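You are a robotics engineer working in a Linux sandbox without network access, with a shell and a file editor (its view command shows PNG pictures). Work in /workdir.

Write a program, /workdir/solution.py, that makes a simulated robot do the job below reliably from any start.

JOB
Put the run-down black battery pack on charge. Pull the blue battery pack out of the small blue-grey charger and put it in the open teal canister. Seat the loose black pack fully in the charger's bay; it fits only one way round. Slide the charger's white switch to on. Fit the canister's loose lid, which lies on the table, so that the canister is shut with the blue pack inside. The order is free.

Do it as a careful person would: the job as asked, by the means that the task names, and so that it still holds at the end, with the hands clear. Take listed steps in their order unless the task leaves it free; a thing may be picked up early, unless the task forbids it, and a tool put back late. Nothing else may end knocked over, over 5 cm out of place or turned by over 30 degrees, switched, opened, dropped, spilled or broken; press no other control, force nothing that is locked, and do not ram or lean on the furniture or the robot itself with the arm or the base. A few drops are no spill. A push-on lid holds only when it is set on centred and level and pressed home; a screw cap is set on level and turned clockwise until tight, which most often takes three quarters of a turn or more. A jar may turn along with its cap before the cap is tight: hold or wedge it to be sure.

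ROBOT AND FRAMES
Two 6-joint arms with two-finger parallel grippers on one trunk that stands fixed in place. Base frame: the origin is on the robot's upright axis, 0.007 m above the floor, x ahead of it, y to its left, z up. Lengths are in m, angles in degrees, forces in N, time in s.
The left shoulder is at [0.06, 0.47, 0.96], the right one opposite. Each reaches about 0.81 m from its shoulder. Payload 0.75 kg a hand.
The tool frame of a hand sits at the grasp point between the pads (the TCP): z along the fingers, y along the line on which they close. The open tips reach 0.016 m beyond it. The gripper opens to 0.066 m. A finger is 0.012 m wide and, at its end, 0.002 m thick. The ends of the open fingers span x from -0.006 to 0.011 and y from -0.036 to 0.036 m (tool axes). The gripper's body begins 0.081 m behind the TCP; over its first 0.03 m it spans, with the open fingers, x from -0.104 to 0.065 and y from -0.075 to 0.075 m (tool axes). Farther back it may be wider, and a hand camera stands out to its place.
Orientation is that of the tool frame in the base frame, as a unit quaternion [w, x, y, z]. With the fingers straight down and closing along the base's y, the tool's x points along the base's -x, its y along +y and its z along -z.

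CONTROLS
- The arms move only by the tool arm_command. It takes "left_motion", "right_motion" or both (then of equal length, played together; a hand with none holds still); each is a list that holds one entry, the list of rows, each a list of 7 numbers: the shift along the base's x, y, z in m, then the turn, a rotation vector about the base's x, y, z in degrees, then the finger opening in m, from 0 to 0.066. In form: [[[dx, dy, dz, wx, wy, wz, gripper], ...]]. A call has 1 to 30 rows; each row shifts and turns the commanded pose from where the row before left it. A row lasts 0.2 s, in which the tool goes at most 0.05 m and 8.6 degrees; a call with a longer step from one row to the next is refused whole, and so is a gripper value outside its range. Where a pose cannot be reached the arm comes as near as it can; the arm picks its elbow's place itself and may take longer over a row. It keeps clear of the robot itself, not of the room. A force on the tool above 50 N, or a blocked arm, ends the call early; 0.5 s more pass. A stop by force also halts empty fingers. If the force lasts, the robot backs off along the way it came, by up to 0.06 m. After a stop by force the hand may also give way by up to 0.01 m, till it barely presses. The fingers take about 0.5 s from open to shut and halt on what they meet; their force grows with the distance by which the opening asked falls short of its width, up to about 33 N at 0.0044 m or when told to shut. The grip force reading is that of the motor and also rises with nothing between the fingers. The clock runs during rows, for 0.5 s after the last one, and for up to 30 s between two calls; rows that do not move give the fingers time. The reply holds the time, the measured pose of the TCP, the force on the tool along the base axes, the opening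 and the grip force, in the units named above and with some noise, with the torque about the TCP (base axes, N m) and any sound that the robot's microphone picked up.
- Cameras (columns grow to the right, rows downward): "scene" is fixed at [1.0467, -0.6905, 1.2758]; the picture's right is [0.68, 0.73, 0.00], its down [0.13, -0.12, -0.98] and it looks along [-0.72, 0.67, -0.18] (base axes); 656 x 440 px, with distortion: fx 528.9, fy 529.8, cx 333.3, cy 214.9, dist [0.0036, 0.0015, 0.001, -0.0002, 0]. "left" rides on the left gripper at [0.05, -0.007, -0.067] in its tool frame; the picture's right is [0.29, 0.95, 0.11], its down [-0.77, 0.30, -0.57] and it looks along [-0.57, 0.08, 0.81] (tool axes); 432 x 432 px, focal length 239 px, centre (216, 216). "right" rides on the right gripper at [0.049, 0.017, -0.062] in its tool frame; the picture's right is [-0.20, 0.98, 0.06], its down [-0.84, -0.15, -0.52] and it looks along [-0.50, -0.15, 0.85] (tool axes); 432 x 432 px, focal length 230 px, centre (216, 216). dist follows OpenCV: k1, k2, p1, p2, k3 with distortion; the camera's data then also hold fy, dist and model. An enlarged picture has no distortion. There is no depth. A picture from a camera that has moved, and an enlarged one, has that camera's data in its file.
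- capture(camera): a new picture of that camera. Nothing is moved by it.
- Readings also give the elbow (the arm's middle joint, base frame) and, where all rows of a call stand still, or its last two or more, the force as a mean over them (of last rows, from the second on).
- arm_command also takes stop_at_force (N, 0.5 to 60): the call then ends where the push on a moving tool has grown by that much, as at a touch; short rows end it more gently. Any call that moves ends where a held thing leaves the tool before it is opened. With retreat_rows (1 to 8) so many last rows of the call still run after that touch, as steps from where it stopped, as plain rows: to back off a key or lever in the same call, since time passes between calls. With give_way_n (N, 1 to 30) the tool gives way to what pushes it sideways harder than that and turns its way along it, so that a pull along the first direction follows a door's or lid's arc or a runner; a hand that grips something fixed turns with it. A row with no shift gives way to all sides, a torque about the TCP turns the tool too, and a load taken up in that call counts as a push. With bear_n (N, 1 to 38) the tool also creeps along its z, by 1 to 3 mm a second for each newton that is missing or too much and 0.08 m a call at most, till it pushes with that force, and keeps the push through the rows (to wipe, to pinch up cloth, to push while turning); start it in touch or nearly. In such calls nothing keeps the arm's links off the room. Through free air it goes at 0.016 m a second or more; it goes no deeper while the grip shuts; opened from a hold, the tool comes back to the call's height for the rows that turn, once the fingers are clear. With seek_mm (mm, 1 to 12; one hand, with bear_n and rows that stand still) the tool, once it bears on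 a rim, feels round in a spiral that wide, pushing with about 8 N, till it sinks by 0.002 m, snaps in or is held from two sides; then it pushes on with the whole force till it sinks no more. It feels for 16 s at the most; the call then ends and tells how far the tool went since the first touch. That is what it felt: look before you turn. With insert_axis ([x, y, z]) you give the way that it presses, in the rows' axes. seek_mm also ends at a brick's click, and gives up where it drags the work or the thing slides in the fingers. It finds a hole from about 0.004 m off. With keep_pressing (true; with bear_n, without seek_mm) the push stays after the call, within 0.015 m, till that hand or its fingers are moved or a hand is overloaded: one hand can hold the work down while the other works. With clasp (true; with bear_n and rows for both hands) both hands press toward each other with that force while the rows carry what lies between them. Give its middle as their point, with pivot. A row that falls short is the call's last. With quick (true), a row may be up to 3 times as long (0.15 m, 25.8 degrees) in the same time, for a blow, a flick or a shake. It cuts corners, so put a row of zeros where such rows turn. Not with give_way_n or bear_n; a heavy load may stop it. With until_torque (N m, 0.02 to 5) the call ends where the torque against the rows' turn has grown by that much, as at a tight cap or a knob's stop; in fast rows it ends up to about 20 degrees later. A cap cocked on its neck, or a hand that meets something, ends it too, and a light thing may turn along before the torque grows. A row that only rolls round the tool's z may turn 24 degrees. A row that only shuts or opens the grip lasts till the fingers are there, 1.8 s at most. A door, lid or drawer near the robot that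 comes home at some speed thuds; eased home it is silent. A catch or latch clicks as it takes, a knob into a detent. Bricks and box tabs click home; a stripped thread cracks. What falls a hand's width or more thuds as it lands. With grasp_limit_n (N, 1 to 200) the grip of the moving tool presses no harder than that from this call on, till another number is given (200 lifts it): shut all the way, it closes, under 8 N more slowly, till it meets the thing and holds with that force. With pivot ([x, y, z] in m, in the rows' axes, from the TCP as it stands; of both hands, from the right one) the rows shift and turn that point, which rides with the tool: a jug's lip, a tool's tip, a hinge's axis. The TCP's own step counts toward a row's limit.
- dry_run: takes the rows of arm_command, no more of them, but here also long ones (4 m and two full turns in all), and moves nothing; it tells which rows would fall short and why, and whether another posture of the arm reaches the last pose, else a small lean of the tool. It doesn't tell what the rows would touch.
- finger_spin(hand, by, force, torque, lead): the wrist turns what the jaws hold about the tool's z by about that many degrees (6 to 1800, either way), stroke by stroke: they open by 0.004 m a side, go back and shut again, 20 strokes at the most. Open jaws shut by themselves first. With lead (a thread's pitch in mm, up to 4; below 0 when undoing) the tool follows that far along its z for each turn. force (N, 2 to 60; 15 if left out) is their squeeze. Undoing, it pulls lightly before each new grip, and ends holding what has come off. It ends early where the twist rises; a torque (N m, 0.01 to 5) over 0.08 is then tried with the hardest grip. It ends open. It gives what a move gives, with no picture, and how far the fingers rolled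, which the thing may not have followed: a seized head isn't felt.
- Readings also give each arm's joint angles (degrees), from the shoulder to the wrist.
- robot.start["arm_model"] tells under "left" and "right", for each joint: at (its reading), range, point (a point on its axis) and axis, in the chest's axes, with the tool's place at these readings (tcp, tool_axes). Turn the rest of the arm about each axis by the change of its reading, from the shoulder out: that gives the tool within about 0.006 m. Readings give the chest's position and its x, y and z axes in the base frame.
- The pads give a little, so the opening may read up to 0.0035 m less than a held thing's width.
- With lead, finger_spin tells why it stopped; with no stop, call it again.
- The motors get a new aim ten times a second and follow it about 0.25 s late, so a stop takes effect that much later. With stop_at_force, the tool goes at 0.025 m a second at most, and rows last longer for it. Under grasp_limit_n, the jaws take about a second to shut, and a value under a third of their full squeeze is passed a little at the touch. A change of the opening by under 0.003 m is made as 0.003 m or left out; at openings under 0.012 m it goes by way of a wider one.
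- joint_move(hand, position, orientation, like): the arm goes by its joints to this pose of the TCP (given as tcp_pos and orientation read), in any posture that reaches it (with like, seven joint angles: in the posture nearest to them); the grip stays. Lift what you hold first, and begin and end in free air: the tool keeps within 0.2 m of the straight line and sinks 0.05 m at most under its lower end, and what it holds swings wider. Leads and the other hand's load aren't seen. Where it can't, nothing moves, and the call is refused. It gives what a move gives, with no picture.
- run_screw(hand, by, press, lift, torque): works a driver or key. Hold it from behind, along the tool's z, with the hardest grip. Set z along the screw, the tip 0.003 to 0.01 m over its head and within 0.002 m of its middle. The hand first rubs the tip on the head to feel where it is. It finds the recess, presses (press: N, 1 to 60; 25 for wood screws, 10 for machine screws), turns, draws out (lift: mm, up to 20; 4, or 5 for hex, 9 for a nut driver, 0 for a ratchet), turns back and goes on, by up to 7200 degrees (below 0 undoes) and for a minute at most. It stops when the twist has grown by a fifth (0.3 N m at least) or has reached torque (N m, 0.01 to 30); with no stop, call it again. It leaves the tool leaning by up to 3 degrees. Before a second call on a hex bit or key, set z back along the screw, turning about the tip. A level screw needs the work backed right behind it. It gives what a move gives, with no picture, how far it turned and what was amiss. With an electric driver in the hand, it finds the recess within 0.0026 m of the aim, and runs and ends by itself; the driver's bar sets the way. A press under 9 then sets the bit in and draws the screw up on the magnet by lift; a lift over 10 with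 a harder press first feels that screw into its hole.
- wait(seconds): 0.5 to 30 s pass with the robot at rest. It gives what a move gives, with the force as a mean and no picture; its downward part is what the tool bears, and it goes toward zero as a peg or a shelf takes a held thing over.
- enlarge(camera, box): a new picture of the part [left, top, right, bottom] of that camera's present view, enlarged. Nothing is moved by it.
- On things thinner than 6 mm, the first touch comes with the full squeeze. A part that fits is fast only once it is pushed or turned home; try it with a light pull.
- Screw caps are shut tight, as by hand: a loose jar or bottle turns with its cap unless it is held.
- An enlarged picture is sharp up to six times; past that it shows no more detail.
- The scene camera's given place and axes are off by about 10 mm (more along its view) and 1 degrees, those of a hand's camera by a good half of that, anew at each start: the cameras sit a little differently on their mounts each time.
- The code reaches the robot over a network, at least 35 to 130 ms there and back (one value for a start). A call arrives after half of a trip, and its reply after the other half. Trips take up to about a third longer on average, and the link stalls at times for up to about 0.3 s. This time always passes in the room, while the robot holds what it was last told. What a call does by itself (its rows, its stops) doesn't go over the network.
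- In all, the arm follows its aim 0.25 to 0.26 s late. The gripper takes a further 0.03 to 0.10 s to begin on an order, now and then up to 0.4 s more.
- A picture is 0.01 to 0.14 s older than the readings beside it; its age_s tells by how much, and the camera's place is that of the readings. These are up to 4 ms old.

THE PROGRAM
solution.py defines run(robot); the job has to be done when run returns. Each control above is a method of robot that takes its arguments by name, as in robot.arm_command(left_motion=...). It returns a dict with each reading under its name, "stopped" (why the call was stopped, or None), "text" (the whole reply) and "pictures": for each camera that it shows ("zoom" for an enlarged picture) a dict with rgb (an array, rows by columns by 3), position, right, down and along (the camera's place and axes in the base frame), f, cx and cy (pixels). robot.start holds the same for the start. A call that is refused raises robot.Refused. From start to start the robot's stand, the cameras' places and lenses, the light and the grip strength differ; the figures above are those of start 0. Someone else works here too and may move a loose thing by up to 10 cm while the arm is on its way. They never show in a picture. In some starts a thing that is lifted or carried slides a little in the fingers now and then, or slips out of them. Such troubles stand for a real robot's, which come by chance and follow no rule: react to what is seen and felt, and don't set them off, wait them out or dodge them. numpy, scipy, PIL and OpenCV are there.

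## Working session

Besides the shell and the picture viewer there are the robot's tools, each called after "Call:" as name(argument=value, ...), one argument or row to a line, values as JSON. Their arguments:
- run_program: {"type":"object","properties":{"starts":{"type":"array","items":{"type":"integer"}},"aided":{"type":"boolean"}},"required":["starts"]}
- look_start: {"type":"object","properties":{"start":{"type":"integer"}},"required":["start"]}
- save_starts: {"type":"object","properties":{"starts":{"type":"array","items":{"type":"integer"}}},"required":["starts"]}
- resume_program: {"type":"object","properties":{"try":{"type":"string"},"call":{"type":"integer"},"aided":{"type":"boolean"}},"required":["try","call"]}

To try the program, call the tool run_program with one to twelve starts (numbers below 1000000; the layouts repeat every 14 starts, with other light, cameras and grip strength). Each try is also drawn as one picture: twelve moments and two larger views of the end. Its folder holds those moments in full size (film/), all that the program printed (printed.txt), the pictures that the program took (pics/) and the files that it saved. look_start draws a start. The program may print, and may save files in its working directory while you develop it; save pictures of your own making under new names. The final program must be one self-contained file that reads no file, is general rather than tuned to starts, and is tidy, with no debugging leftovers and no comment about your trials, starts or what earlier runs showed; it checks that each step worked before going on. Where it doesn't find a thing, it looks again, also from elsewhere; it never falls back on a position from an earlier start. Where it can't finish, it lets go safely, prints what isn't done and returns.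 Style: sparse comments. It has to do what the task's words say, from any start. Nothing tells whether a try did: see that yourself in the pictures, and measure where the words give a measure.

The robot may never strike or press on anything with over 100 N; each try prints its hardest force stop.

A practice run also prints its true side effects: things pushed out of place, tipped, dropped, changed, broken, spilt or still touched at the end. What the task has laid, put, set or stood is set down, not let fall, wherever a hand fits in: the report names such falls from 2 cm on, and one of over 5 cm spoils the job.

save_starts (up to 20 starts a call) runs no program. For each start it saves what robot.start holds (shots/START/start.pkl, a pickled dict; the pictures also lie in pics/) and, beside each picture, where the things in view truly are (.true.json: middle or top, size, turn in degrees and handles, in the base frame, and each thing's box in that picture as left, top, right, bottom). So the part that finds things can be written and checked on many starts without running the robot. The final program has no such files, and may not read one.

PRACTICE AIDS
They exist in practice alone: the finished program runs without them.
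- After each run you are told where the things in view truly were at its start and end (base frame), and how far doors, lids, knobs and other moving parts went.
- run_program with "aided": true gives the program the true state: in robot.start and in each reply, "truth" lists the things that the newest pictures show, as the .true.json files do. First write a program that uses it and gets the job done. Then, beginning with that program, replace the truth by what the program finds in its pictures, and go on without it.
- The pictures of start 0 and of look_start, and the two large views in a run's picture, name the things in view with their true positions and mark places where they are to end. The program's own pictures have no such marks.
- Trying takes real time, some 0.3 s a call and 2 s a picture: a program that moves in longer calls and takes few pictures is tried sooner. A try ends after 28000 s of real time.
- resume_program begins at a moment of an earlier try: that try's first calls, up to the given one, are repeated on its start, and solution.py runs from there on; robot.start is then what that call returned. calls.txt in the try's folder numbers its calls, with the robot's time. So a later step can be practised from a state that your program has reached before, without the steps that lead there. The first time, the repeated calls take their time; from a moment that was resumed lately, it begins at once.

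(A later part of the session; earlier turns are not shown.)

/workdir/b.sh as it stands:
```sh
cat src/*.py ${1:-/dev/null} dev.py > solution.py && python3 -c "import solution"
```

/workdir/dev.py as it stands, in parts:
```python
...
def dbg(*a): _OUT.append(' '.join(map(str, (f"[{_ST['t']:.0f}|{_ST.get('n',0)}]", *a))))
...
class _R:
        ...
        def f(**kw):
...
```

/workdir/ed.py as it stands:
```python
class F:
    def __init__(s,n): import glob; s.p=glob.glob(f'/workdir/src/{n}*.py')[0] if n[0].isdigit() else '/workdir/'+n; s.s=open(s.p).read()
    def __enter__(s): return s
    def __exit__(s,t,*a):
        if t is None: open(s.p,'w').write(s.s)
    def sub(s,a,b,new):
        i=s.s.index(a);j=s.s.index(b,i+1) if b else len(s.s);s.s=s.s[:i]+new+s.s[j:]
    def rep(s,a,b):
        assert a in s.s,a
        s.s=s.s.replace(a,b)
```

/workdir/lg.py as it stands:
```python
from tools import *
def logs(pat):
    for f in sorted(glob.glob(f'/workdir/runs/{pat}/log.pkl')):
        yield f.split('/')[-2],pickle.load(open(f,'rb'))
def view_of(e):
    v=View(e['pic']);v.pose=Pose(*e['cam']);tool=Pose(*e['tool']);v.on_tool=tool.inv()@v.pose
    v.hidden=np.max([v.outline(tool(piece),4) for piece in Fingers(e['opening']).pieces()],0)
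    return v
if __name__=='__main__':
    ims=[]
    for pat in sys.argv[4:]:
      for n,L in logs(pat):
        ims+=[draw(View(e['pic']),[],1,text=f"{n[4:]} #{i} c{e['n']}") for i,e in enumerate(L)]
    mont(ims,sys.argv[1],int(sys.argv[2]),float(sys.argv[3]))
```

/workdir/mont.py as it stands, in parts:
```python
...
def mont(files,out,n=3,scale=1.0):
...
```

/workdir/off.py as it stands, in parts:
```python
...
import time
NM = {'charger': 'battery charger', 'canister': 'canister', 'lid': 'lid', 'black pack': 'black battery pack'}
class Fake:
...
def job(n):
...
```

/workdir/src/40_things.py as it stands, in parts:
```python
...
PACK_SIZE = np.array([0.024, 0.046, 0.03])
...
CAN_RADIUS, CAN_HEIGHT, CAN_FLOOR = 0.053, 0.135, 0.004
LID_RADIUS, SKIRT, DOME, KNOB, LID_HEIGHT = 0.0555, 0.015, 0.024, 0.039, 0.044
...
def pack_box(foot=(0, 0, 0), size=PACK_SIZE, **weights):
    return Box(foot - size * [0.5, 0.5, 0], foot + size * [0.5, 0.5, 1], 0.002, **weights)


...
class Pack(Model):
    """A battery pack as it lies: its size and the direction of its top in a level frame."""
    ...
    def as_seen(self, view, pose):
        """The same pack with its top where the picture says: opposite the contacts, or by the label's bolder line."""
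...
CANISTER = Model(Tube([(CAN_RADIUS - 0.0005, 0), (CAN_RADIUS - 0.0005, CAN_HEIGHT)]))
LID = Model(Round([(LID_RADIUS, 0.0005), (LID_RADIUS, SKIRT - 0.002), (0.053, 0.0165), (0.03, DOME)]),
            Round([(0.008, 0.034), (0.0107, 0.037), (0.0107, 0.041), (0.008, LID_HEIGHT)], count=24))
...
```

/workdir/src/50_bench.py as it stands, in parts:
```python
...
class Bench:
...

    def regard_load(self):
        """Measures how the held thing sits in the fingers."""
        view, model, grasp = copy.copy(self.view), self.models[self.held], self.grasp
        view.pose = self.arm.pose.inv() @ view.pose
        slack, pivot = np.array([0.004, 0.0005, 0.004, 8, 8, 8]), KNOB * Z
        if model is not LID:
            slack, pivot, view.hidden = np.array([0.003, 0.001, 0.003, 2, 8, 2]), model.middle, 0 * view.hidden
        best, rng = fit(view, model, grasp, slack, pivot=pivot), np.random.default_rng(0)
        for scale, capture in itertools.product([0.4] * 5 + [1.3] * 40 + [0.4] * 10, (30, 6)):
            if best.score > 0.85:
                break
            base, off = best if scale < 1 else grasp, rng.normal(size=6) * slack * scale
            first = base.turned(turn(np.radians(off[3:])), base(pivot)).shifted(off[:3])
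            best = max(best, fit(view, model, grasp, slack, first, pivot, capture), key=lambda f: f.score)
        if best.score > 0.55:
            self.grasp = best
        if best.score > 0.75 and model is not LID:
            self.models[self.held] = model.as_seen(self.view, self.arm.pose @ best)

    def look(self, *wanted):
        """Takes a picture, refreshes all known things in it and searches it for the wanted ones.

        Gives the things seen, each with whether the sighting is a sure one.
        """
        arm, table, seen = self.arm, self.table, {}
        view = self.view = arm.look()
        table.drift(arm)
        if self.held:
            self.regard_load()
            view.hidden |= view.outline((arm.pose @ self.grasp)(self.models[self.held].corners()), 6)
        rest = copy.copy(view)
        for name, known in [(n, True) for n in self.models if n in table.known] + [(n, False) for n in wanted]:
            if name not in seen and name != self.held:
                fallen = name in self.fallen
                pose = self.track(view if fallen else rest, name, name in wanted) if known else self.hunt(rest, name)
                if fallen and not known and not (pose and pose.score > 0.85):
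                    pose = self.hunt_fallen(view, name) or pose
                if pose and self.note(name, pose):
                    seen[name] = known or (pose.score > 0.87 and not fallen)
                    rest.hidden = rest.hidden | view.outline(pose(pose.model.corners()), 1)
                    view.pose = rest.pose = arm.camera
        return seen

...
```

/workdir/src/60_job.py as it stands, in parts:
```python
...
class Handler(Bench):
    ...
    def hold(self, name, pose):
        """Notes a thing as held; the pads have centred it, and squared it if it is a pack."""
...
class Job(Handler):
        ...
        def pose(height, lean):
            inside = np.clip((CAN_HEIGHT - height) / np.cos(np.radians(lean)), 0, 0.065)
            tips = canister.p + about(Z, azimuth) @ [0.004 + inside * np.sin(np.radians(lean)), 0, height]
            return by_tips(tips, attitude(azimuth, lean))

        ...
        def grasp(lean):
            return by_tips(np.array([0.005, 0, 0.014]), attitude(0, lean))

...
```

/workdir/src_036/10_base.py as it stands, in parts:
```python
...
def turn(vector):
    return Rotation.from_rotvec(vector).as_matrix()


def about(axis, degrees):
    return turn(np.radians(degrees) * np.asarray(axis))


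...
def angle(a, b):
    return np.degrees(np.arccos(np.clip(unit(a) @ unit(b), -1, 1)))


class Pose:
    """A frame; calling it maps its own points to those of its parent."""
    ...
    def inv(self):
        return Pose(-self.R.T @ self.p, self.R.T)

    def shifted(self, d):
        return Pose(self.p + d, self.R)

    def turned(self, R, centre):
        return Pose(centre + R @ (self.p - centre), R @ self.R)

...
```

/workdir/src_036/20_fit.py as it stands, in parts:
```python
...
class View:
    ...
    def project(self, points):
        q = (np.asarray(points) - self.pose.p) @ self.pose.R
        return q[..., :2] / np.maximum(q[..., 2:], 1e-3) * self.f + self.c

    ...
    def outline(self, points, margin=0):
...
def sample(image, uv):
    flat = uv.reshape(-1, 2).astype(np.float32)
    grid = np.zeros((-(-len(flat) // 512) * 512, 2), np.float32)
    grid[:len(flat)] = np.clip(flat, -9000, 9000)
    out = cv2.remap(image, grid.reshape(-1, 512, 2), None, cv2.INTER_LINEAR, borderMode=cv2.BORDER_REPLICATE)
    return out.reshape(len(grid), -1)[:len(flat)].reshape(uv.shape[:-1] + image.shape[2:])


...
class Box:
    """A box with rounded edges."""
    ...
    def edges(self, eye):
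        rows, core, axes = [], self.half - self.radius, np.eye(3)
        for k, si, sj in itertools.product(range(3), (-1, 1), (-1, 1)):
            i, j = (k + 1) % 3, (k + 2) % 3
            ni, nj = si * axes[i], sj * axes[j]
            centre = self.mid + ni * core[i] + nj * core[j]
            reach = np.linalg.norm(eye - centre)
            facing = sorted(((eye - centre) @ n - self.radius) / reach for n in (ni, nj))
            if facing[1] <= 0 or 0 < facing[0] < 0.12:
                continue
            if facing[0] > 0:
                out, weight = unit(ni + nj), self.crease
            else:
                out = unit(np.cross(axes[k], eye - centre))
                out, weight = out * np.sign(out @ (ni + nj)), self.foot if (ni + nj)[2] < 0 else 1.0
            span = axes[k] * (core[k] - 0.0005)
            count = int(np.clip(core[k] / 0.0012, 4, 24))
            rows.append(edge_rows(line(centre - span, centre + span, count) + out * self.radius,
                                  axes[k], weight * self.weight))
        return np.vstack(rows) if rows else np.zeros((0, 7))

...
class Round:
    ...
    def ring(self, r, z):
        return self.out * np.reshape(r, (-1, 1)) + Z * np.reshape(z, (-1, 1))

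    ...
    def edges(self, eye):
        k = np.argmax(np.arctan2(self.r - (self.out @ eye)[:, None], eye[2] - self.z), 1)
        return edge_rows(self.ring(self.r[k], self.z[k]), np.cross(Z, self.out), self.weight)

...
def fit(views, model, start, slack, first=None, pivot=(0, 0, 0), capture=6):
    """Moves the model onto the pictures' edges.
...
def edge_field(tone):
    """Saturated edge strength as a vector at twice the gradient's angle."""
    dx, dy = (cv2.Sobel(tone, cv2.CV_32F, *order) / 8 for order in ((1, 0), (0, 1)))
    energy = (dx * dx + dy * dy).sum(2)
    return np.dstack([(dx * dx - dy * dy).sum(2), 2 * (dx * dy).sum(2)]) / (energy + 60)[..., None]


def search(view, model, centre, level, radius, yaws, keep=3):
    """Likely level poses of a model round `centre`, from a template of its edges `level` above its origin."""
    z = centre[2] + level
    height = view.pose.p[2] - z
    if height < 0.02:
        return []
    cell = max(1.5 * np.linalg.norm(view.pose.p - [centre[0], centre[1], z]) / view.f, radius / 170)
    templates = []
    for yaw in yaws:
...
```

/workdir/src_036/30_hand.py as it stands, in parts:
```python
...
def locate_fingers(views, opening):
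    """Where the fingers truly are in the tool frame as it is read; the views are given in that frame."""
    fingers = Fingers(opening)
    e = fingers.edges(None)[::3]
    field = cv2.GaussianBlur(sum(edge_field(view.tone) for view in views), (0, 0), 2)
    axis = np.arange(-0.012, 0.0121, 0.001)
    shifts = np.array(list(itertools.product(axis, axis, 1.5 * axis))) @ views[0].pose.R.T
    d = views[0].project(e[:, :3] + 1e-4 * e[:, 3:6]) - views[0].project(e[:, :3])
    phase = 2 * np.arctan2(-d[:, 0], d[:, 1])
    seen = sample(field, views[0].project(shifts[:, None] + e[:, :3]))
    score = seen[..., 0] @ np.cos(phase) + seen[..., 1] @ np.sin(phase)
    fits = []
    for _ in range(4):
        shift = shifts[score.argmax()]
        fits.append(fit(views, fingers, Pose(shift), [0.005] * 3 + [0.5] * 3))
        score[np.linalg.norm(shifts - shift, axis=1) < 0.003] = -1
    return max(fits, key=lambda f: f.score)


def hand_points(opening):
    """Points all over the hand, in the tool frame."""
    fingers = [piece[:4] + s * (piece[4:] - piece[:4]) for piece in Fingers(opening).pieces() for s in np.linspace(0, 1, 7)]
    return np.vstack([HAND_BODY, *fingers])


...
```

View /workdir/pics/a.png

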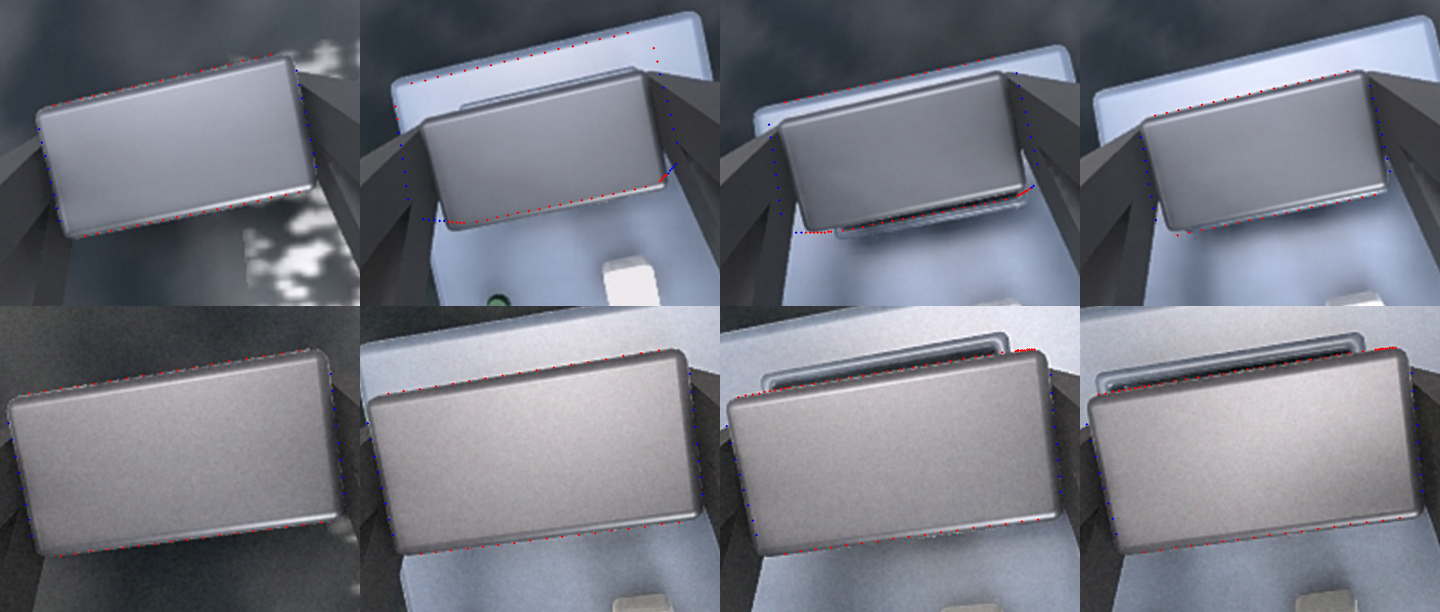

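```bash
cd /workdir && cat > t23.py <<'EOF'
# replay held black-pack fits; error of pack centre in charger frame
from off import *
from lg import logs, view_of
j=job(1);E=[];t0=time.time()
for n,L in logs('03[1257]_*'):
    j.held=None
    for i,e in enumerate(L):
        if not(e['opening']<0.05 and e['fits'] and e['fits'][0][0]=='black pack'): j.held=None;continue
        v=view_of(e);f=e['fits'][0];tool=Pose(*e['tool']);old=v.pose@Pose(f[1],f[2])
        type(j.arm).pose=property(lambda s:tool)
        if not j.held:
            j.models['black pack']=Pack();j.hold('black pack',Pose(old.p,about(Z,old.yaw)).shifted(old([0,0,.03])-old.p-.03*Z) if old.tilt<6 else old)
        j.view=v;g=j.grasp;j.regard_load();new=tool@j.grasp
        c=[k for k in e['fits'] if k[0]=='charger'];T={t['name']:t for t in e['truth']}
        if not c or T['black battery pack']['tilt']>45: continue
        C=v.pose@Pose(c[0][1],c[0][2]);b,ch=T['black battery pack'],T['battery charger']
        true=about(Z,-ch['yaw']-90)@np.subtract(b['centre'],ch['centre'])+0.019*Z
        r=[np.r_[((C.inv()@p)([0,0,.015])-true)*1e3,(C.inv()@p).tilt-b['tilt']] for p in (old,new)]
        E.append(np.r_[r[0],r[1],getattr(j.grasp,'score',0)*(j.grasp is not g)])
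        if np.abs(r[1]/[2.5,2,4,4]).max()>1: print(n,i,r[0].round(),r[1].round(),round(E[-1][-1],2))
E=np.array(E);np.set_printoptions(precision=2,suppress=True);print(len(E),'mean',E.mean(0),'\nsd',E.std(0),np.percentile(E[:,-1],[0,5,50]),time.time()-t0)
EOF
cat > /tmp/e5.py <<'EOF'
import sys; sys.path.insert(0,'/workdir')
from ed import F
with F('20') as f:
    f.rep('''def search(view, model, centre''','''def slid(views, model, pose, extent, keep=4):
    """Likely poses of a model that may have shifted by up to `extent`, seen from one place."""
    view = views[0]
    e = model.edges(pose.inv()(view.pose.p))[::2]
    field = cv2.GaussianBlur(sum(edge_field(view.tone) for view in views), (0, 0), 2)
    shifts = np.array(list(itertools.product(*(np.arange(-most, most + 1e-4, 0.001) for most in extent))))
    d = view.project(pose(e[:, :3] + 1e-4 * e[:, 3:6])) - view.project(pose(e[:, :3]))
    phase = 2 * np.arctan2(-d[:, 0], d[:, 1])
    seen = sample(field, view.project(shifts[:, None] + pose(e[:, :3])))
    score = seen[..., 0] @ np.cos(phase) + seen[..., 1] @ np.sin(phase)
    for _ in range(keep):
        shift = shifts[score.argmax()]
        score[np.linalg.norm(shifts - shift, axis=1) < 0.003] = -1
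        yield pose.shifted(shift)


def search(view, model, centre''')
with F('30') as f:
    f.sub('''    e = fingers.edges(None)[::3]''','''def hand_points''','''    starts = slid(views, fingers, Pose(), (0.014, 0.012, 0.016))
    return max((fit(views, fingers, start, [0.005] * 3 + [0.5] * 3) for start in starts), key=lambda f: f.score)


''')
with F('50') as f:
    f.sub('''    def regard_load(self):''','''    def look(self, *wanted):''','''    def fit_held_lid(self, view):
        slack, pivot, rng = np.array([0.004, 0.0005, 0.004, 8, 8, 8]), KNOB * Z, np.random.default_rng(0)
        best = fit(view, LID, self.grasp, slack, pivot=pivot)
        for scale, capture in itertools.product([0.4] * 5 + [1.3] * 40 + [0.4] * 10, (30, 6)):
            if best.score > 0.85:
                break
            base, off = best if scale < 1 else self.grasp, rng.normal(size=6) * slack * scale
            first = base.turned(turn(np.radians(off[3:])), base(pivot)).shifted(off[:3])
            best = max(best, fit(view, LID, self.grasp, slack, first, pivot, capture), key=lambda f: f.score)
        return best

    def fit_held_pack(self, view, pack):
        """Seen from above, only the upper face counts: the foot's edges are too easily mixed up with the bay's."""
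        from_above = angle(self.grasp.inv()(view.pose.p) - 2 * pack.middle, Z) < 28
        model = pack_box(2 * pack.middle - 0.004 * Z, np.r_[pack.size[:2], 0.004], foot=1) if from_above else pack
        fits = [fit(view, model, start, [0.002, 0.001, 0.002, 1, PITCH, 1], pivot=2 * pack.middle, capture=4)
                for start in (self.grasp, *slid([view], model, self.grasp, (0.012, 0.002, 0.013), 8))]
        return max(fits, key=lambda f: f.score - 12 * np.linalg.norm(f.p - self.grasp.p))

    def regard_load(self):
        """Measures how the held thing sits in the fingers."""
        view, model = copy.copy(self.view), self.models[self.held]
        view.pose = self.arm.pose.inv() @ view.pose
        if model is LID:
            best = self.fit_held_lid(view)
        else:
            view.hidden = 0 * view.hidden
            best = self.fit_held_pack(view, model)
            if best.score > 0.75:
                self.models[self.held] = model.as_seen(self.view, self.arm.pose @ best)
        if best.score > 0.6:
            self.grasp = best

''')
with F('20') as f:
    f.rep("            if facing[1] <= 0 or 0 < facing[0] < 0.12:\n","            if facing[1] <= 0 or core[k] < 0.001 or (0 < facing[0] < 0.12 and min(core[i], core[j]) > 0.001):\n")
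    f.rep("            if facing[0] > 0:\n","            if facing[0] > 0 and min(core[i], core[j]) <= 0.001:\n                continue\n            if facing[0] > 0:\n")
EOF
./b.sh; python3 t23.py | tail -2; python3 /tmp/e5.py; for p in 0.5 1.5 4; do echo "PITCH=$p" > src/55_tmp.py; ./b.sh; python3 t23.py > /tmp/o$p; wc -l /tmp/o$p; tail -2 /tmp/o$p; done; cat /tmp/o1.5 | head -30
```

```text
155 mean [ 0.05  0.23 -0.61 -1.53 -0.23  0.08  0.69 -1.32  0.85] 
sd [1.31 0.68 3.14 4.44 1.83 0.72 5.67 3.8  0.13] [0.   0.65 0.87] 61.64384436607361
0 /tmp/o0.5
0 /tmp/o1.5
0 /tmp/o4Traceback (most recent call last):
  File "/workdir/t23.py", line 13, in <module>
    j.view=v;g=j.grasp;j.regard_load();new=tool@j.grasp
                       ~~~~~~~~~~~~~^^
  File "<string>", line 1015, in regard_load
  File "<string>", line 1002, in fit_held_pack
TypeError: pack_box() got multiple values for argument 'foot'
Traceback (most recent call last):
  File "/workdir/t23.py", line 13, in <module>
    j.view=v;g=j.grasp;j.regard_load();new=tool@j.grasp
                       ~~~~~~~~~~~~~^^
  File "<string>", line 1015, in regard_load
  File "<string>", line 1002, in fit_held_pack
TypeError: pack_box() got multiple values for argument 'foot'
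Traceback (most recent call last):
  File "/workdir/t23.py", line 13, in <module>
    j.view=v;g=j.grasp;j.regard_load();new=tool@j.grasp
                       ~~~~~~~~~~~~~^^
  File "<string>", line 1015, in regard_load
  File "<string>", line 1002, in fit_held_pack
TypeError: pack_box() got multiple values for argument 'foot'
```

```bash
cd /workdir && cat > /tmp/e6.py <<'EOF'
import sys; sys.path.insert(0,'/workdir')
from ed import F
with F('20') as f:
    f.rep("            if facing[1] <= 0 or core[k] < 0.001 or (0 < facing[0] < 0.12 and min(core[i], core[j]) > 0.001):\n","            if facing[1] <= 0 or 0 < facing[0] < 0.12 or core[k] < 0.001:\n")
    f.rep("            if facing[0] > 0 and min(core[i], core[j]) <= 0.001:\n                continue\n","")
with F('40') as f:
    f.sub("def pack_box(","def switch_box",'''def pack_box(base=(0, 0, 0), size=PACK_SIZE, **weights):
    return Box(base - size * [0.5, 0.5, 0], base + size * [0.5, 0.5, 1], 0.002, **weights)


''')
with F('50') as f:
    f.rep("0.004], foot=1)","0.004], foot=1, crease=0)")
EOF
python3 /tmp/e6.py; for p in 0.5 1.5 4; do echo "PITCH=$p" > src/55_tmp.py; ./b.sh; python3 t23.py > /tmp/o$p; wc -l /tmp/o$p; tail -2 /tmp/o$p; done; cat /tmp/o0.5 | head -30
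```

```text
45 /tmp/o0.5
155 mean [ 0.05  0.23 -0.61 -1.53 -0.19  0.61 -2.39 -0.15  0.89] 
sd [1.31 0.68 3.14 4.44 1.1  0.91 1.65 2.22 0.06] [0.76 0.79 0.89] 15.928924083709717
47 /tmp/o1.5
155 mean [ 0.05  0.23 -0.61 -1.53 -0.19  0.62 -2.39 -0.17  0.89] 
sd [1.31 0.68 3.14 4.44 1.11 0.93 1.71 2.2  0.06] [0.78 0.79 0.89] 15.375427961349487
44 /tmp/o4
155 mean [ 0.05  0.23 -0.61 -1.53  0.02  0.51 -1.93 -0.22  0.89] 
sd [1.31 0.68 3.14 4.44 0.91 0.97 2.86 2.03 0.06] [0.68 0.81 0.9 ] 15.620291948318481
031_start20 14 [ 1.  1. -0. -0.] [-1.  2. -3.  2.] 0.82
031_start20 15 [-1. -1. -4.  0.] [-4. -0. -7. -1.] 0.76
031_start20 16 [-1. -1. -0. -0.] [-5. -1. -6.  6.] 0.79
031_start20 17 [-1.  0. -1. -1.] [-5.  0. -7.  6.] 0.78
031_start20 18 [-1. -0. -1. -1.] [-5. -0. -7.  6.] 0.79
031_start20 19 [-0.  0. -1. -0.] [-5.  0. -6.  7.] 0.79
031_start20 20 [-0. -0. -1. -1.] [-4. -0. -6.  6.] 0.78
031_start20 21 [-0. -0. -1.  0.] [-2.  1. -2.  6.] 0.84
031_start20 22 [ 0.  0. -0. -1.] [-1.  1. -2.  5.] 0.87
032_start20 18 [ 1.  1. -0.  2.] [-1.  1. -6. -1.] 0.88
032_start20 20 [ 1.  0. -1.  0.] [-1.  0. -7. -0.] 0.84
032_start24 18 [-1.  1. -3. -1.] [-1.  2. -2.  0.] 0.87
032_start24 19 [-1.  0. -1. -0.] [-1.  2. -1.  0.] 0.87
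032_start25 20 [ 1.  1. -1.  5.] [ 0.  1. -1.  5.] 0.91
032_start25 25 [ 0.  0. -2. -1.] [ 1.  2. -5.  0.] 0.9
035_start15 18 [ 0.  1. -3. -4.] [-1.  1. -4. -0.] 0.93
035_start24 21 [ 1.  2. -4.  2.] [ 0.  2. -3. -0.] 0.9
035_start24 22 [ 1.  1. -4. -2.] [-1.  1. -5. -0.] 0.76
035_start25 15 [ 0. -0. -1. -0.] [-1.  1. -4.  1.] 0.92
037_start40 21 [ 0.  1. -4.  2.] [-1.  1. -5. -0.] 0.81
037_start41 20 [ 2.  0. 12.  8.] [-0.  0. -2. -4.] 0.83
037_start41 21 [ -3.  -0.   8. -17.] [-1.  0. -1. -5.] 0.92
037_start41 22 [ -6.  -1.   9. -14.] [-1.  1. -4. -5.] 0.96
037_start41 23 [ -6.  -1.   7. -12.] [-0.  1. -4. -5.] 0.93
037_start41 24 [ -3.  -0.   6. -14.] [-0.  1. -4. -5.] 0.92
037_start41 25 [ -2.   1.   7. -14.] [-0.  1. -4. -5.] 0.96
037_start41 26 [ -5.   0.   4. -14.] [-0.  1. -5. -5.] 0.85
037_start41 27 [ -2.   1.   3. -13.] [-0.  1. -5. -5.] 0.94
037_start41 28 [ -4.   1.   2. -12.] [ 1.  2. -3. -4.] 0.94
037_start41 29 [ -3.   0.   2. -13.] [ 0.  1. -3. -5.] 0.98
```

```bash
cd /workdir && python3 - <<'EOF'
from ed import F
with F('50') as f:
    f.rep("np.r_[pack.size[:2], 0.004]","np.r_[pack.size[:2] - SH, 0.004]")
    f.rep("f.score - 12 *","f.score - PEN *")
    f.rep("[0.002, 0.001, 0.002, 1, PITCH, 1]","[SL, SL/2, SL, 1, PITCH, 1]")
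    f.rep("np.linalg.norm(f.p - self.grasp.p))","np.linalg.norm(f(2 * pack.middle) - self.grasp(2 * pack.middle)))")
with F('t23.py') as f:
    f.rep("'mean',E.mean(0),'\\nsd',E.std(0)","'mean',E.mean(0)[4:],'sd',E.std(0)[4:],'z pct',np.percentile(E[:,6],[2,10,50,90,98]),'\\n'")
EOF
for v in "1.5 0.001 12 0.002" "1.5 0.001 25 0.002" "1.5 0.001 25 0.0005" "3 0.001 25 0.001" "0.5 0.001 25 0.0003" "3 0.0005 40 0.001"; do echo "PITCH,SH,PEN,SL=$(echo $v | tr ' ' ,)" > src/55_tmp.py; ./b.sh; python3 t23.py > /tmp/o; echo $v $(wc -l < /tmp/o) $(tail -2 /tmp/o | head -1); done
```

```text
1.5 0.001 12 0.002 27 155 mean [-0.55 0.59 -1.65 -0.11 0.91] sd [0.96 0.72 1.21 2.3 0.04] z pct [-3.83 -2.73 -1.85 0.06 1.48]
1.5 0.001 25 0.002 27 155 mean [-0.58 0.65 -1.53 -0.12 0.91] sd [0.91 0.66 1.29 2.3 0.04] z pct [-3.83 -2.73 -1.68 0.42 1.88]
1.5 0.001 25 0.0005 35 155 mean [-0.45 0.64 -1.32 -0.11 0.87] sd [0.94 0.84 2.89 2.33 0.07] z pct [-5.91 -2.81 -1.67 0.82 2.18]
3 0.001 25 0.001 30 155 mean [-0.57 0.57 -1.75 -0.02 0.9 ] sd [1.12 0.79 2.96 2.44 0.06] z pct [-6.78 -2.97 -1.99 -0.76 0.95]
0.5 0.001 25 0.0003 43 155 mean [-0.49 0.45 -1.38 -0.13 0.84] sd [1.06 1.04 3.12 2.25 0.07] z pct [-6.62 -4.09 -1.65 1.51 3.13]
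3 0.0005 40 0.001 39 155 mean [-0.4 0.48 -1.84 -0.09 0.88] sd [1.18 0.9 3.05 2.41 0.07] z pct [-5.48 -3.84 -2.52 0.47 1.61]
```

```bash
cd /workdir && for v in "1.5 0.0015 15 0.002" "1.5 0.002 15 0.002" "3 0.0018 15 0.003" "5 0.0018 15 0.003"; do echo "PITCH,SH,PEN,SL=$(echo $v | tr ' ' ,)" > src/55_tmp.py; ./b.sh; python3 t23.py > /tmp/o; echo $v $(wc -l < /tmp/o) $(tail -2 /tmp/o | head -1); done
```

```text
1.5 0.0015 15 0.002 28 155 mean [-0.46 0.56 -0.53 -0.15 0.92] sd [0.82 0.64 0.88 2.17 0.04] z pct [-2.35 -1.44 -0.55 0.42 1.36]
1.5 0.002 15 0.002 29 155 mean [-0.4 0.38 0.69 -0.18 0.91] sd [0.81 0.64 1.22 2.21 0.04] z pct [-2.83 -0.07 0.64 1.97 3. ]
3 0.0018 15 0.003 31 155 mean [-0.41 0.43 0.25 -0.25 0.92] sd [0.79 0.68 1.06 2.13 0.04] z pct [-1.7 -0.57 0.14 1.39 2.52]
5 0.0018 15 0.003 29 155 mean [-0.43 0.43 0.24 -0.18 0.92] sd [0.8 0.67 1.06 2.16 0.04] z pct [-1.67 -0.59 0.13 1.41 2.51]
```

```bash
cd /workdir && rm src/55_tmp.py && python3 - <<'EOF'
from ed import F
with F('50') as f:
    f.sub("    def fit_held_pack","    def regard_load",'''    def fit_held_pack(self, view, pack):
        """Seen from above, only the flat of the upper face counts: other edges are easily mixed up with the bay's."""
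        top, model = 2 * pack.middle, pack
        if angle(self.grasp.inv()(view.pose.p) - top, Z) < 28:
            model = pack_box(top - 0.004 * Z, np.r_[pack.size[:2] - 0.0016, 0.004], foot=1, crease=0)
        fits = [fit(view, model, start, [0.003, 0.0015, 0.003, 1, 3, 1], pivot=top, capture=4)
                for start in (self.grasp, *slid([view], model, self.grasp, (0.012, 0.002, 0.013), 8))]
        return max(fits, key=lambda f: f.score - 15 * np.linalg.norm(f(top) - self.grasp(top)))

''')
with F('30') as f:
    f.rep('''    def chain(self, q, true=True):''','''    @property
    def popped(self):
        return self.heard.rfind("pop") > self.heard.rfind("snap")

    def chain(self, q, true=True):''')
EOF
./b.sh; python3 t23.py | cut -c1-80 | tail -32
for d in runs/03[57]_*; do awk '/STEP pull_blue/{f=1} /STEP stow/{f=0} f' $d/dbg.txt | grep -a "heard\|grip 0 \|pressmove\|lift" | tail -n +2 | sed 's/^[^ ]* *//; s/@.*//; s/yaw -\?[0-9]* //; s/ z[0-9.]* / /; s/F[^ ]* //' | tr -s ' ' | tr '\n' ';' | cut -c1-230; echo; done
```

```text
031_start20 15 [-1. -1. -4.  0.] [-3. -0. -1. -2.] 0.88
031_start20 16 [-1. -1. -0. -0.] [-3. -0. -0.  4.] 0.84
031_start20 17 [-1.  0. -1. -1.] [-3.  1. -1.  4.] 0.85
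031_start20 18 [-1. -0. -1. -1.] [-3.  0. -1.  4.] 0.82
031_start20 19 [-0.  0. -1. -0.] [-2.  1. -1.  4.] 0.83
031_start26 17 [ 3. -1. 18. -1.] [ 0.  1.  5. -3.] 0.83
032_start25 20 [ 1.  1. -1.  5.] [-0.  0.  0.  5.] 0.93
037_start41 20 [ 2.  0. 12.  8.] [-1.  1. -1. -4.] 0.93
037_start41 21 [ -3.  -0.   8. -17.] [-1.  0.  0. -5.] 0.93
037_start41 22 [ -6.  -1.   9. -14.] [-2. -0.  2. -6.] 0.93
037_start41 23 [ -6.  -1.   7. -12.] [-2.  0.  2. -5.] 0.85
037_start41 24 [ -3.  -0.   6. -14.] [-1.  0.  2. -5.] 0.87
037_start41 25 [ -2.   1.   7. -14.] [-1.  1.  1. -5.] 0.88
037_start41 26 [ -5.   0.   4. -14.] [-1.  0. -0. -5.] 0.94
037_start41 27 [ -2.   1.   3. -13.] [-1.  1.  1. -6.] 0.87
037_start41 28 [ -4.   1.   2. -12.] [-0.  1. -0. -5.] 0.93
037_start41 29 [ -3.   0.   2. -13.] [-0.  0. -1. -5.] 0.96
037_start41 30 [ -2.   1.   2. -12.] [-1.  1. -1. -5.] 0.94
037_start41 31 [ -2.   1.  -1. -12.] [-0.  1. -0. -5.] 0.97
037_start41 32 [ -2.   2.  -2. -13.] [-1.  1. -0. -4.] 0.92
037_start41 33 [ -3.   1.  -4. -13.] [-1.  0. -0. -4.] 0.95
037_start41 34 [ -2.   1.  -3. -12.] [-1.  0. -1. -4.] 0.93
155 mean [-0.48  0.55 -0.23 -0.24  0.93] sd [0.77 0.61 0.89 1.99 0.04] z pct [-1
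 [0.82 0.85 0.93] 17.025397777557373
grip 0 o41.2 L31 [20 0 30] tilt 0/0 ;pressmove 20 [ 2.7 -0.3 -0.3] o41.2 L28.8 -9. 13.] [21 0 29] tilt 2/2 ;pressmove 20 [ 2.8 -0.4 -0.2] o41.2 L26.9 -7. 12.] [22 0 28] tilt 4/4 ;pressmove 20 [ 2.5 -0.5 -0.1] o41.2 L25.2 -8. 12.] 

!! heard: pop;grip 0 o41.3 L31 [20 0 30] tilt 1/0 ;lift 0.03 o41.6 L30 [19 0 56] tilt 3/0 ;

grip 0 o40.6 L31 [20 -1 29] tilt 0/0 ;!! heard: pop;pressmove 20 [ 1.4 -0.6 -0.1] o40.6 L29.2 -9. 13.] [20 -1 30] tilt 2/0 ;lift 0.03 o40.6 L29 [21 0 54] tilt 2/0 ;

grip 0 o40.9 L32 [20 0 30] tilt 0/0 ;pressmove 20 [ 1.9 -0.2 0. ] o40.9 L29.9 -7. 12.] [20 -1 30] tilt 1/1 ;pressmove 20 [ 2.2 -0.3 -0.3] o40.9 L28.3 -6. 13.] [21 -1 28] tilt 3/3 ;!! heard: pop;pressmove 20 [ 0.2 0.1 -0.2] o40.9 L

!! heard: pop;grip 0 o41.0 L32 [20 0 30] tilt 1/0 ;lift 0.03 o41.0 L31 [20 1 56] tilt 3/0 ;

grip 0 o40.7 L34 [20 1 29] tilt 0/0 ;pressmove 20 [-0.2 1.2 -0.2] o40.7 L32.5 12. 14.] [20 0 29] tilt 1/1 ;pressmove 20 [-0.3 1.2 -0.2] o40.7 L30.6 12. 13.] [22 0 29] tilt 3/3 ;!! heard: pop;pressmove 20 [-1.4 1.1 -0.1] o41.0 L28.

!! heard: pop;grip 0 o41.3 L31 [21 0 29] tilt 1/0 ;!! heard: snap;lift 0.03 o41.3 L31 [19 0 30] tilt 0/1 ;

grip 0 o40.8 L31 [20 0 29] tilt 0/0 ;pressmove 20 [ 3.1 -0. -0.1] o40.8 L28.7 -9. 12.] [20 0 29] tilt 2/2 ;pressmove 20 [ 3.3 -1.3 -0.1] o40.8 L26.5 -11. 13.] [22 0 28] tilt 4/4 ;!! heard: pop;pressmove 20 [ 2.3 -4.4 -0.3] o40.8 L

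grip 0 o41.1 L32 [20 0 30] tilt 0/0 ;!! heard: pop;pressmove 20 [ 1.6 -0. -0. ] o41.1 L29.5 -11. 13.] [21 0 31] tilt 4/0 ;lift 0.03 o41.1 L29 [22 0 57] tilt 4/0 ;

!! heard: pop;grip 0 o41.4 L31 [21 1 31] tilt 3/0 ;lift 0.03 o41.4 L31 [21 0 56] tilt 3/0 ;

grip 0 o41.0 L32 [20 -1 30] tilt 1/0 ;pressmove 20 [ 0.7 -0.7 -0.1] o41.0 L30.2 -5. 12.] [20 0 29] tilt 1/1 ;pressmove 20 [ 1.4 -0.6 -0.1] o41.0 L28.5 -6. 11.] [21 1 29] tilt 2/2 ;!! heard: pop;pressmove 20 [-0.1 -0.4 -0.1] o41.0 

grip 0 o40.9 L32 [20 0 29] tilt 0/0 ;pressmove 20 [ 2.1 -0.2 0.1] o40.9 L30.1 -4. 13.] [21 1 29] tilt 2/1 ;!! heard: pop;pressmove 20 [ 1. -0.3 -0.5] o41.0 L27.9 -5. 14.] [20 0 31] tilt 3/0 ;lift 0.03 o41.0 L27 [20 -2 57] tilt 4/0

grip 0 o42.1 L34 [20 0 29] tilt 0/0 ;!! heard: pop;pressmove 20 [0.4 0.8 0.3] o41.6 L32.1 13. 15.] [20 0 30] tilt 2/0 ;lift 0.03 o41.6 L31 [20 1 56] tilt 3/0 ;

grip 0 o40.8 L31 [20 0 30] tilt 0/0 ;pressmove 20 [ 1.8 -0.5 -0. ] o40.6 L29.1 -6. 13.] [20 0 29] tilt 1/1 ;pressmove 20 [ 3.1 -0.4 -0.2] o40.6 L27.2 -8. 12.] [22 1 28] tilt 3/3 ;pressmove 20 [ 2.5 -0.6 -0.1] o40.6 L25.5 -6. 12.] 

grip 0 o41.1 L31 [20 1 29] tilt 0/0 ;pressmove 20 [ 2.1 -0.5 -0.4] o41.0 L29.4 -9. 12.] [21 0 29] tilt 1/1 ;pressmove 20 [ 2. -0.2 -0.3] o41.0 L27.9 -10. 11.] [22 1 29] tilt 3/3 ;pressmove 20 [ 2.5 -0. -0. ] o41.0 L26.3 -10. 11.] 

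grip 0 o41.6 L46 [20 0 30] tilt 0/0 ;!! heard: pop;pressmove 20 [ 0.2 -0.8 -0.1] o41.4 L43.4 -14. 15.] [20 0 31] tilt 2/0 ;lift 0.03 o41.4 L43 [21 0 56] tilt 1/0 ;
```

```bash
cd /workdir && for d in runs/035_start15 runs/037_start43 runs/037_start44 runs/037_start37; do echo $d; awk '/STEP pull_blue/{f=1} /STEP stow/{f=0} f' $d/dbg.txt | tail -n +6 | sed 's/^[^ ]* *//; s/yaw -\?[0-9]* //' | tr -s ' ' | cut -c1-120; done
```

```text
runs/035_start15
touch_down -0.8 o43.9 z939.5 L31 F11 [19 0 30] tilt 0/0 @[ 590 -220 911]
bear 24 o44.5 z939.4 L31 F15 [19 0 30] tilt 0/0 @[ 590 -220 911]
grip 0 o41.2 z939.4 L31 F19 [20 0 30] tilt 0/0 @[ 589 -220 911]
pressmove 20 [ 2.7 -0.3 -0.3] o41.2 L28.8 F[-16. -9. 13.] [21 0 29] tilt 2/2 @[ 590 -220 913]
pressmove 20 [ 2.8 -0.4 -0.2] o41.2 L26.9 F[-13. -7. 12.] [22 0 28] tilt 4/4 @[ 590 -220 914]
pressmove 20 [ 2.5 -0.5 -0.1] o41.2 L25.2 F[-14. -8. 12.] [22 0 27] tilt 5/5 @[ 591 -220 916]
pressmove 20 [ 2.7 -0.5 -0.1] o41.2 L23.4 F[-16. -7. 12.] [24 1 27] tilt 7/7 @[ 591 -221 917]
!! heard: pop
lift 0.03 o41.2 z971.1 L23 F-8 [23 2 64] tilt 8/0 @[ 595 -220 911]
look#5 : HELD 0.86 d[-0.6 -0.4 1.2] r[-0.3 -0.4 0.2] tilt 8/8
runs/037_start43
touch_down -1.4 o44.7 z939.9 L31 F3 [20 0 30] tilt 0/0 @[ 589 -220 911]
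bear 24 o45.3 z939.4 L31 F25 [20 0 30] tilt 0/0 @[ 589 -220 911]
grip 0 o40.8 z939.6 L31 F23 [20 0 30] tilt 0/0 @[ 589 -220 911]
pressmove 20 [ 1.8 -0.5 -0. ] o40.6 L29.1 F[-11. -6. 13.] [20 0 29] tilt 1/1 @[ 589 -220 912]
pressmove 20 [ 3.1 -0.4 -0.2] o40.6 L27.2 F[-12. -8. 12.] [22 1 28] tilt 3/3 @[ 589 -221 914]
pressmove 20 [ 2.5 -0.6 -0.1] o40.6 L25.5 F[-12. -6. 12.] [22 0 28] tilt 5/5 @[ 590 -221 915]
pressmove 20 [ 2.3 -0.3 -0.4] o40.6 L23.9 F[-13. -7. 11.] [23 0 28] tilt 6/6 @[ 590 -221 916]
!! heard: pop
lift 0.03 o40.6 z968.0 L24 F-8 [23 1 60] tilt 8/0 @[ 591 -221 911]
look#5 : HELD 0.89 d[-1.7 0.1 1.2] r[-0.9 0.7 0.5] tilt 6/8
runs/037_start44
touch_down 0.8 o45.0 z941.4 L31 F13 [20 0 29] tilt 0/0 @[ 575 -164 916]
bear 24 o44.3 z940.8 L31 F19 [20 0 29] tilt 0/0 @[ 575 -164 916]
grip 0 o41.1 z941.0 L31 F25 [20 1 29] tilt 0/0 @[ 574 -165 916]
pressmove 20 [ 2.1 -0.5 -0.4] o41.0 L29.4 F[-13. -9. 12.] [21 0 29] tilt 1/1 @[ 574 -165 917]
pressmove 20 [ 2. -0.2 -0.3] o41.0 L27.9 F[-15. -10. 11.] [22 1 29] tilt 3/3 @[ 574 -166 918]
pressmove 20 [ 2.5 -0. -0. ] o41.0 L26.3 F[-15. -10. 11.] [23 0 28] tilt 4/4 @[ 574 -166 919]
!! heard: pop
pressmove 20 [-0.2 -0.2 -0.2] o41.1 L24.1 F[-18. -13. 13.] [22 0 32] tilt 7/0 @[ 573 -166 916]
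lift 0.03 o41.0 z968.8 L24 F-8 [22 -1 59] tilt 8/0 @[ 573 -166 916]
look#6 : HELD 0.81 d[-0.1 -0.3 1.1] r[ 1. -1.9 -0.5] tilt 9/8
runs/037_start37
touch_down -0.0 o44.2 z944.1 L31 F0 [20 0 29] tilt 0/0 @[ 585 -214 925]
bear 24 o43.7 z944.1 L31 F23 [20 0 29] tilt 0/0 @[ 585 -214 925]
grip 0 o40.8 z944.2 L31 F23 [20 0 29] tilt 0/0 @[ 585 -214 925]
pressmove 20 [ 3.1 -0. -0.1] o40.8 L28.7 F[-16. -9. 12.] [20 0 29] tilt 2/2 @[ 586 -214 926]
pressmove 20 [ 3.3 -1.3 -0.1] o40.8 L26.5 F[-18. -11. 13.] [22 0 28] tilt 4/4 @[ 586 -214 928]
!! heard: pop
pressmove 20 [ 2.3 -4.4 -0.3] o40.8 L24.2 F[-25. -14. 15.] [24 1 29] tilt 7/4 @[ 586 -214 928]
lift 0.03 o40.8 z971.6 L24 F-7 [23 5 60] tilt 7/0 @[ 591 -212 925]
look#6 : HELD 0.88 d[-0.4 -0.6 0. ] r[-0.1 -0.3 -0.1] tilt 7/7
```

```bash
cd /workdir && cat > t24.py <<'EOF'
from lg import *
import re
from PIL import Image
R=[]
for n,L in logs('03[2567]_*'):
    txt=open(f'runs/{n}/dbg.txt').read().split('\n');last=None
    for l in txt:
        m=re.search(r'look#(\d+)',l)
        if m: last=int(m[1])
        if 'blue_is_inside' in l:
            e=L[last];v=view_of(e);c=[f for f in e['fits'] if f[0]=='canister']
            if not c: print(n,last,'no can');continue
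            C=v.pose@Pose(c[0][1],c[0][2]);top=C([0,0,CAN_HEIGHT]);C=Pose(top-CAN_HEIGHT*Z);wall=CANISTER.parts[0]
            floor,mouth=(v.outline(C(wall.ring(CAN_RADIUS-0.004,z))) for z in (CAN_FLOOR,CAN_HEIGHT))
            r,_,b=v.rgb[(floor&mouth)>v.hidden].T+8.
            u,w=v.project(C.p).astype(int)
            R.append((np.mean(b/r>1.2*np.median(b/r)),len(r)/floor.sum(),n,last,Image.fromarray(v.rgb).crop((u-75,w-75,u+75,w+75))))
R.sort(key=lambda r:r[0]);print([(round(float(r[0]),2),round(float(r[1]),1)) for r in R])
mont([r[-1] for r in R[:12]],'pics/a.png',6,1.3)
EOF
python3 t24.py
```

```text
[(0.0, 1.0), (0.0, 1.0), (0.11, 1.0), (0.13, 1.0), (0.14, 1.0), (0.15, 1.0), (0.15, 1.0), (0.16, 1.0), (0.16, 1.0), (0.16, 1.0), (0.16, 1.0), (0.16, 1.0), (0.17, 1.0), (0.17, 1.0), (0.17, 1.0), (0.17, 1.0), (0.17, 1.0), (0.17, 1.0), (0.17, 1.0), (0.17, 1.0), (0.17, 1.0), (0.17, 1.0), (0.17, 1.0), (0.17, 1.0), (0.17, 1.0), (0.18, 1.0), (0.18, 1.0)]
```

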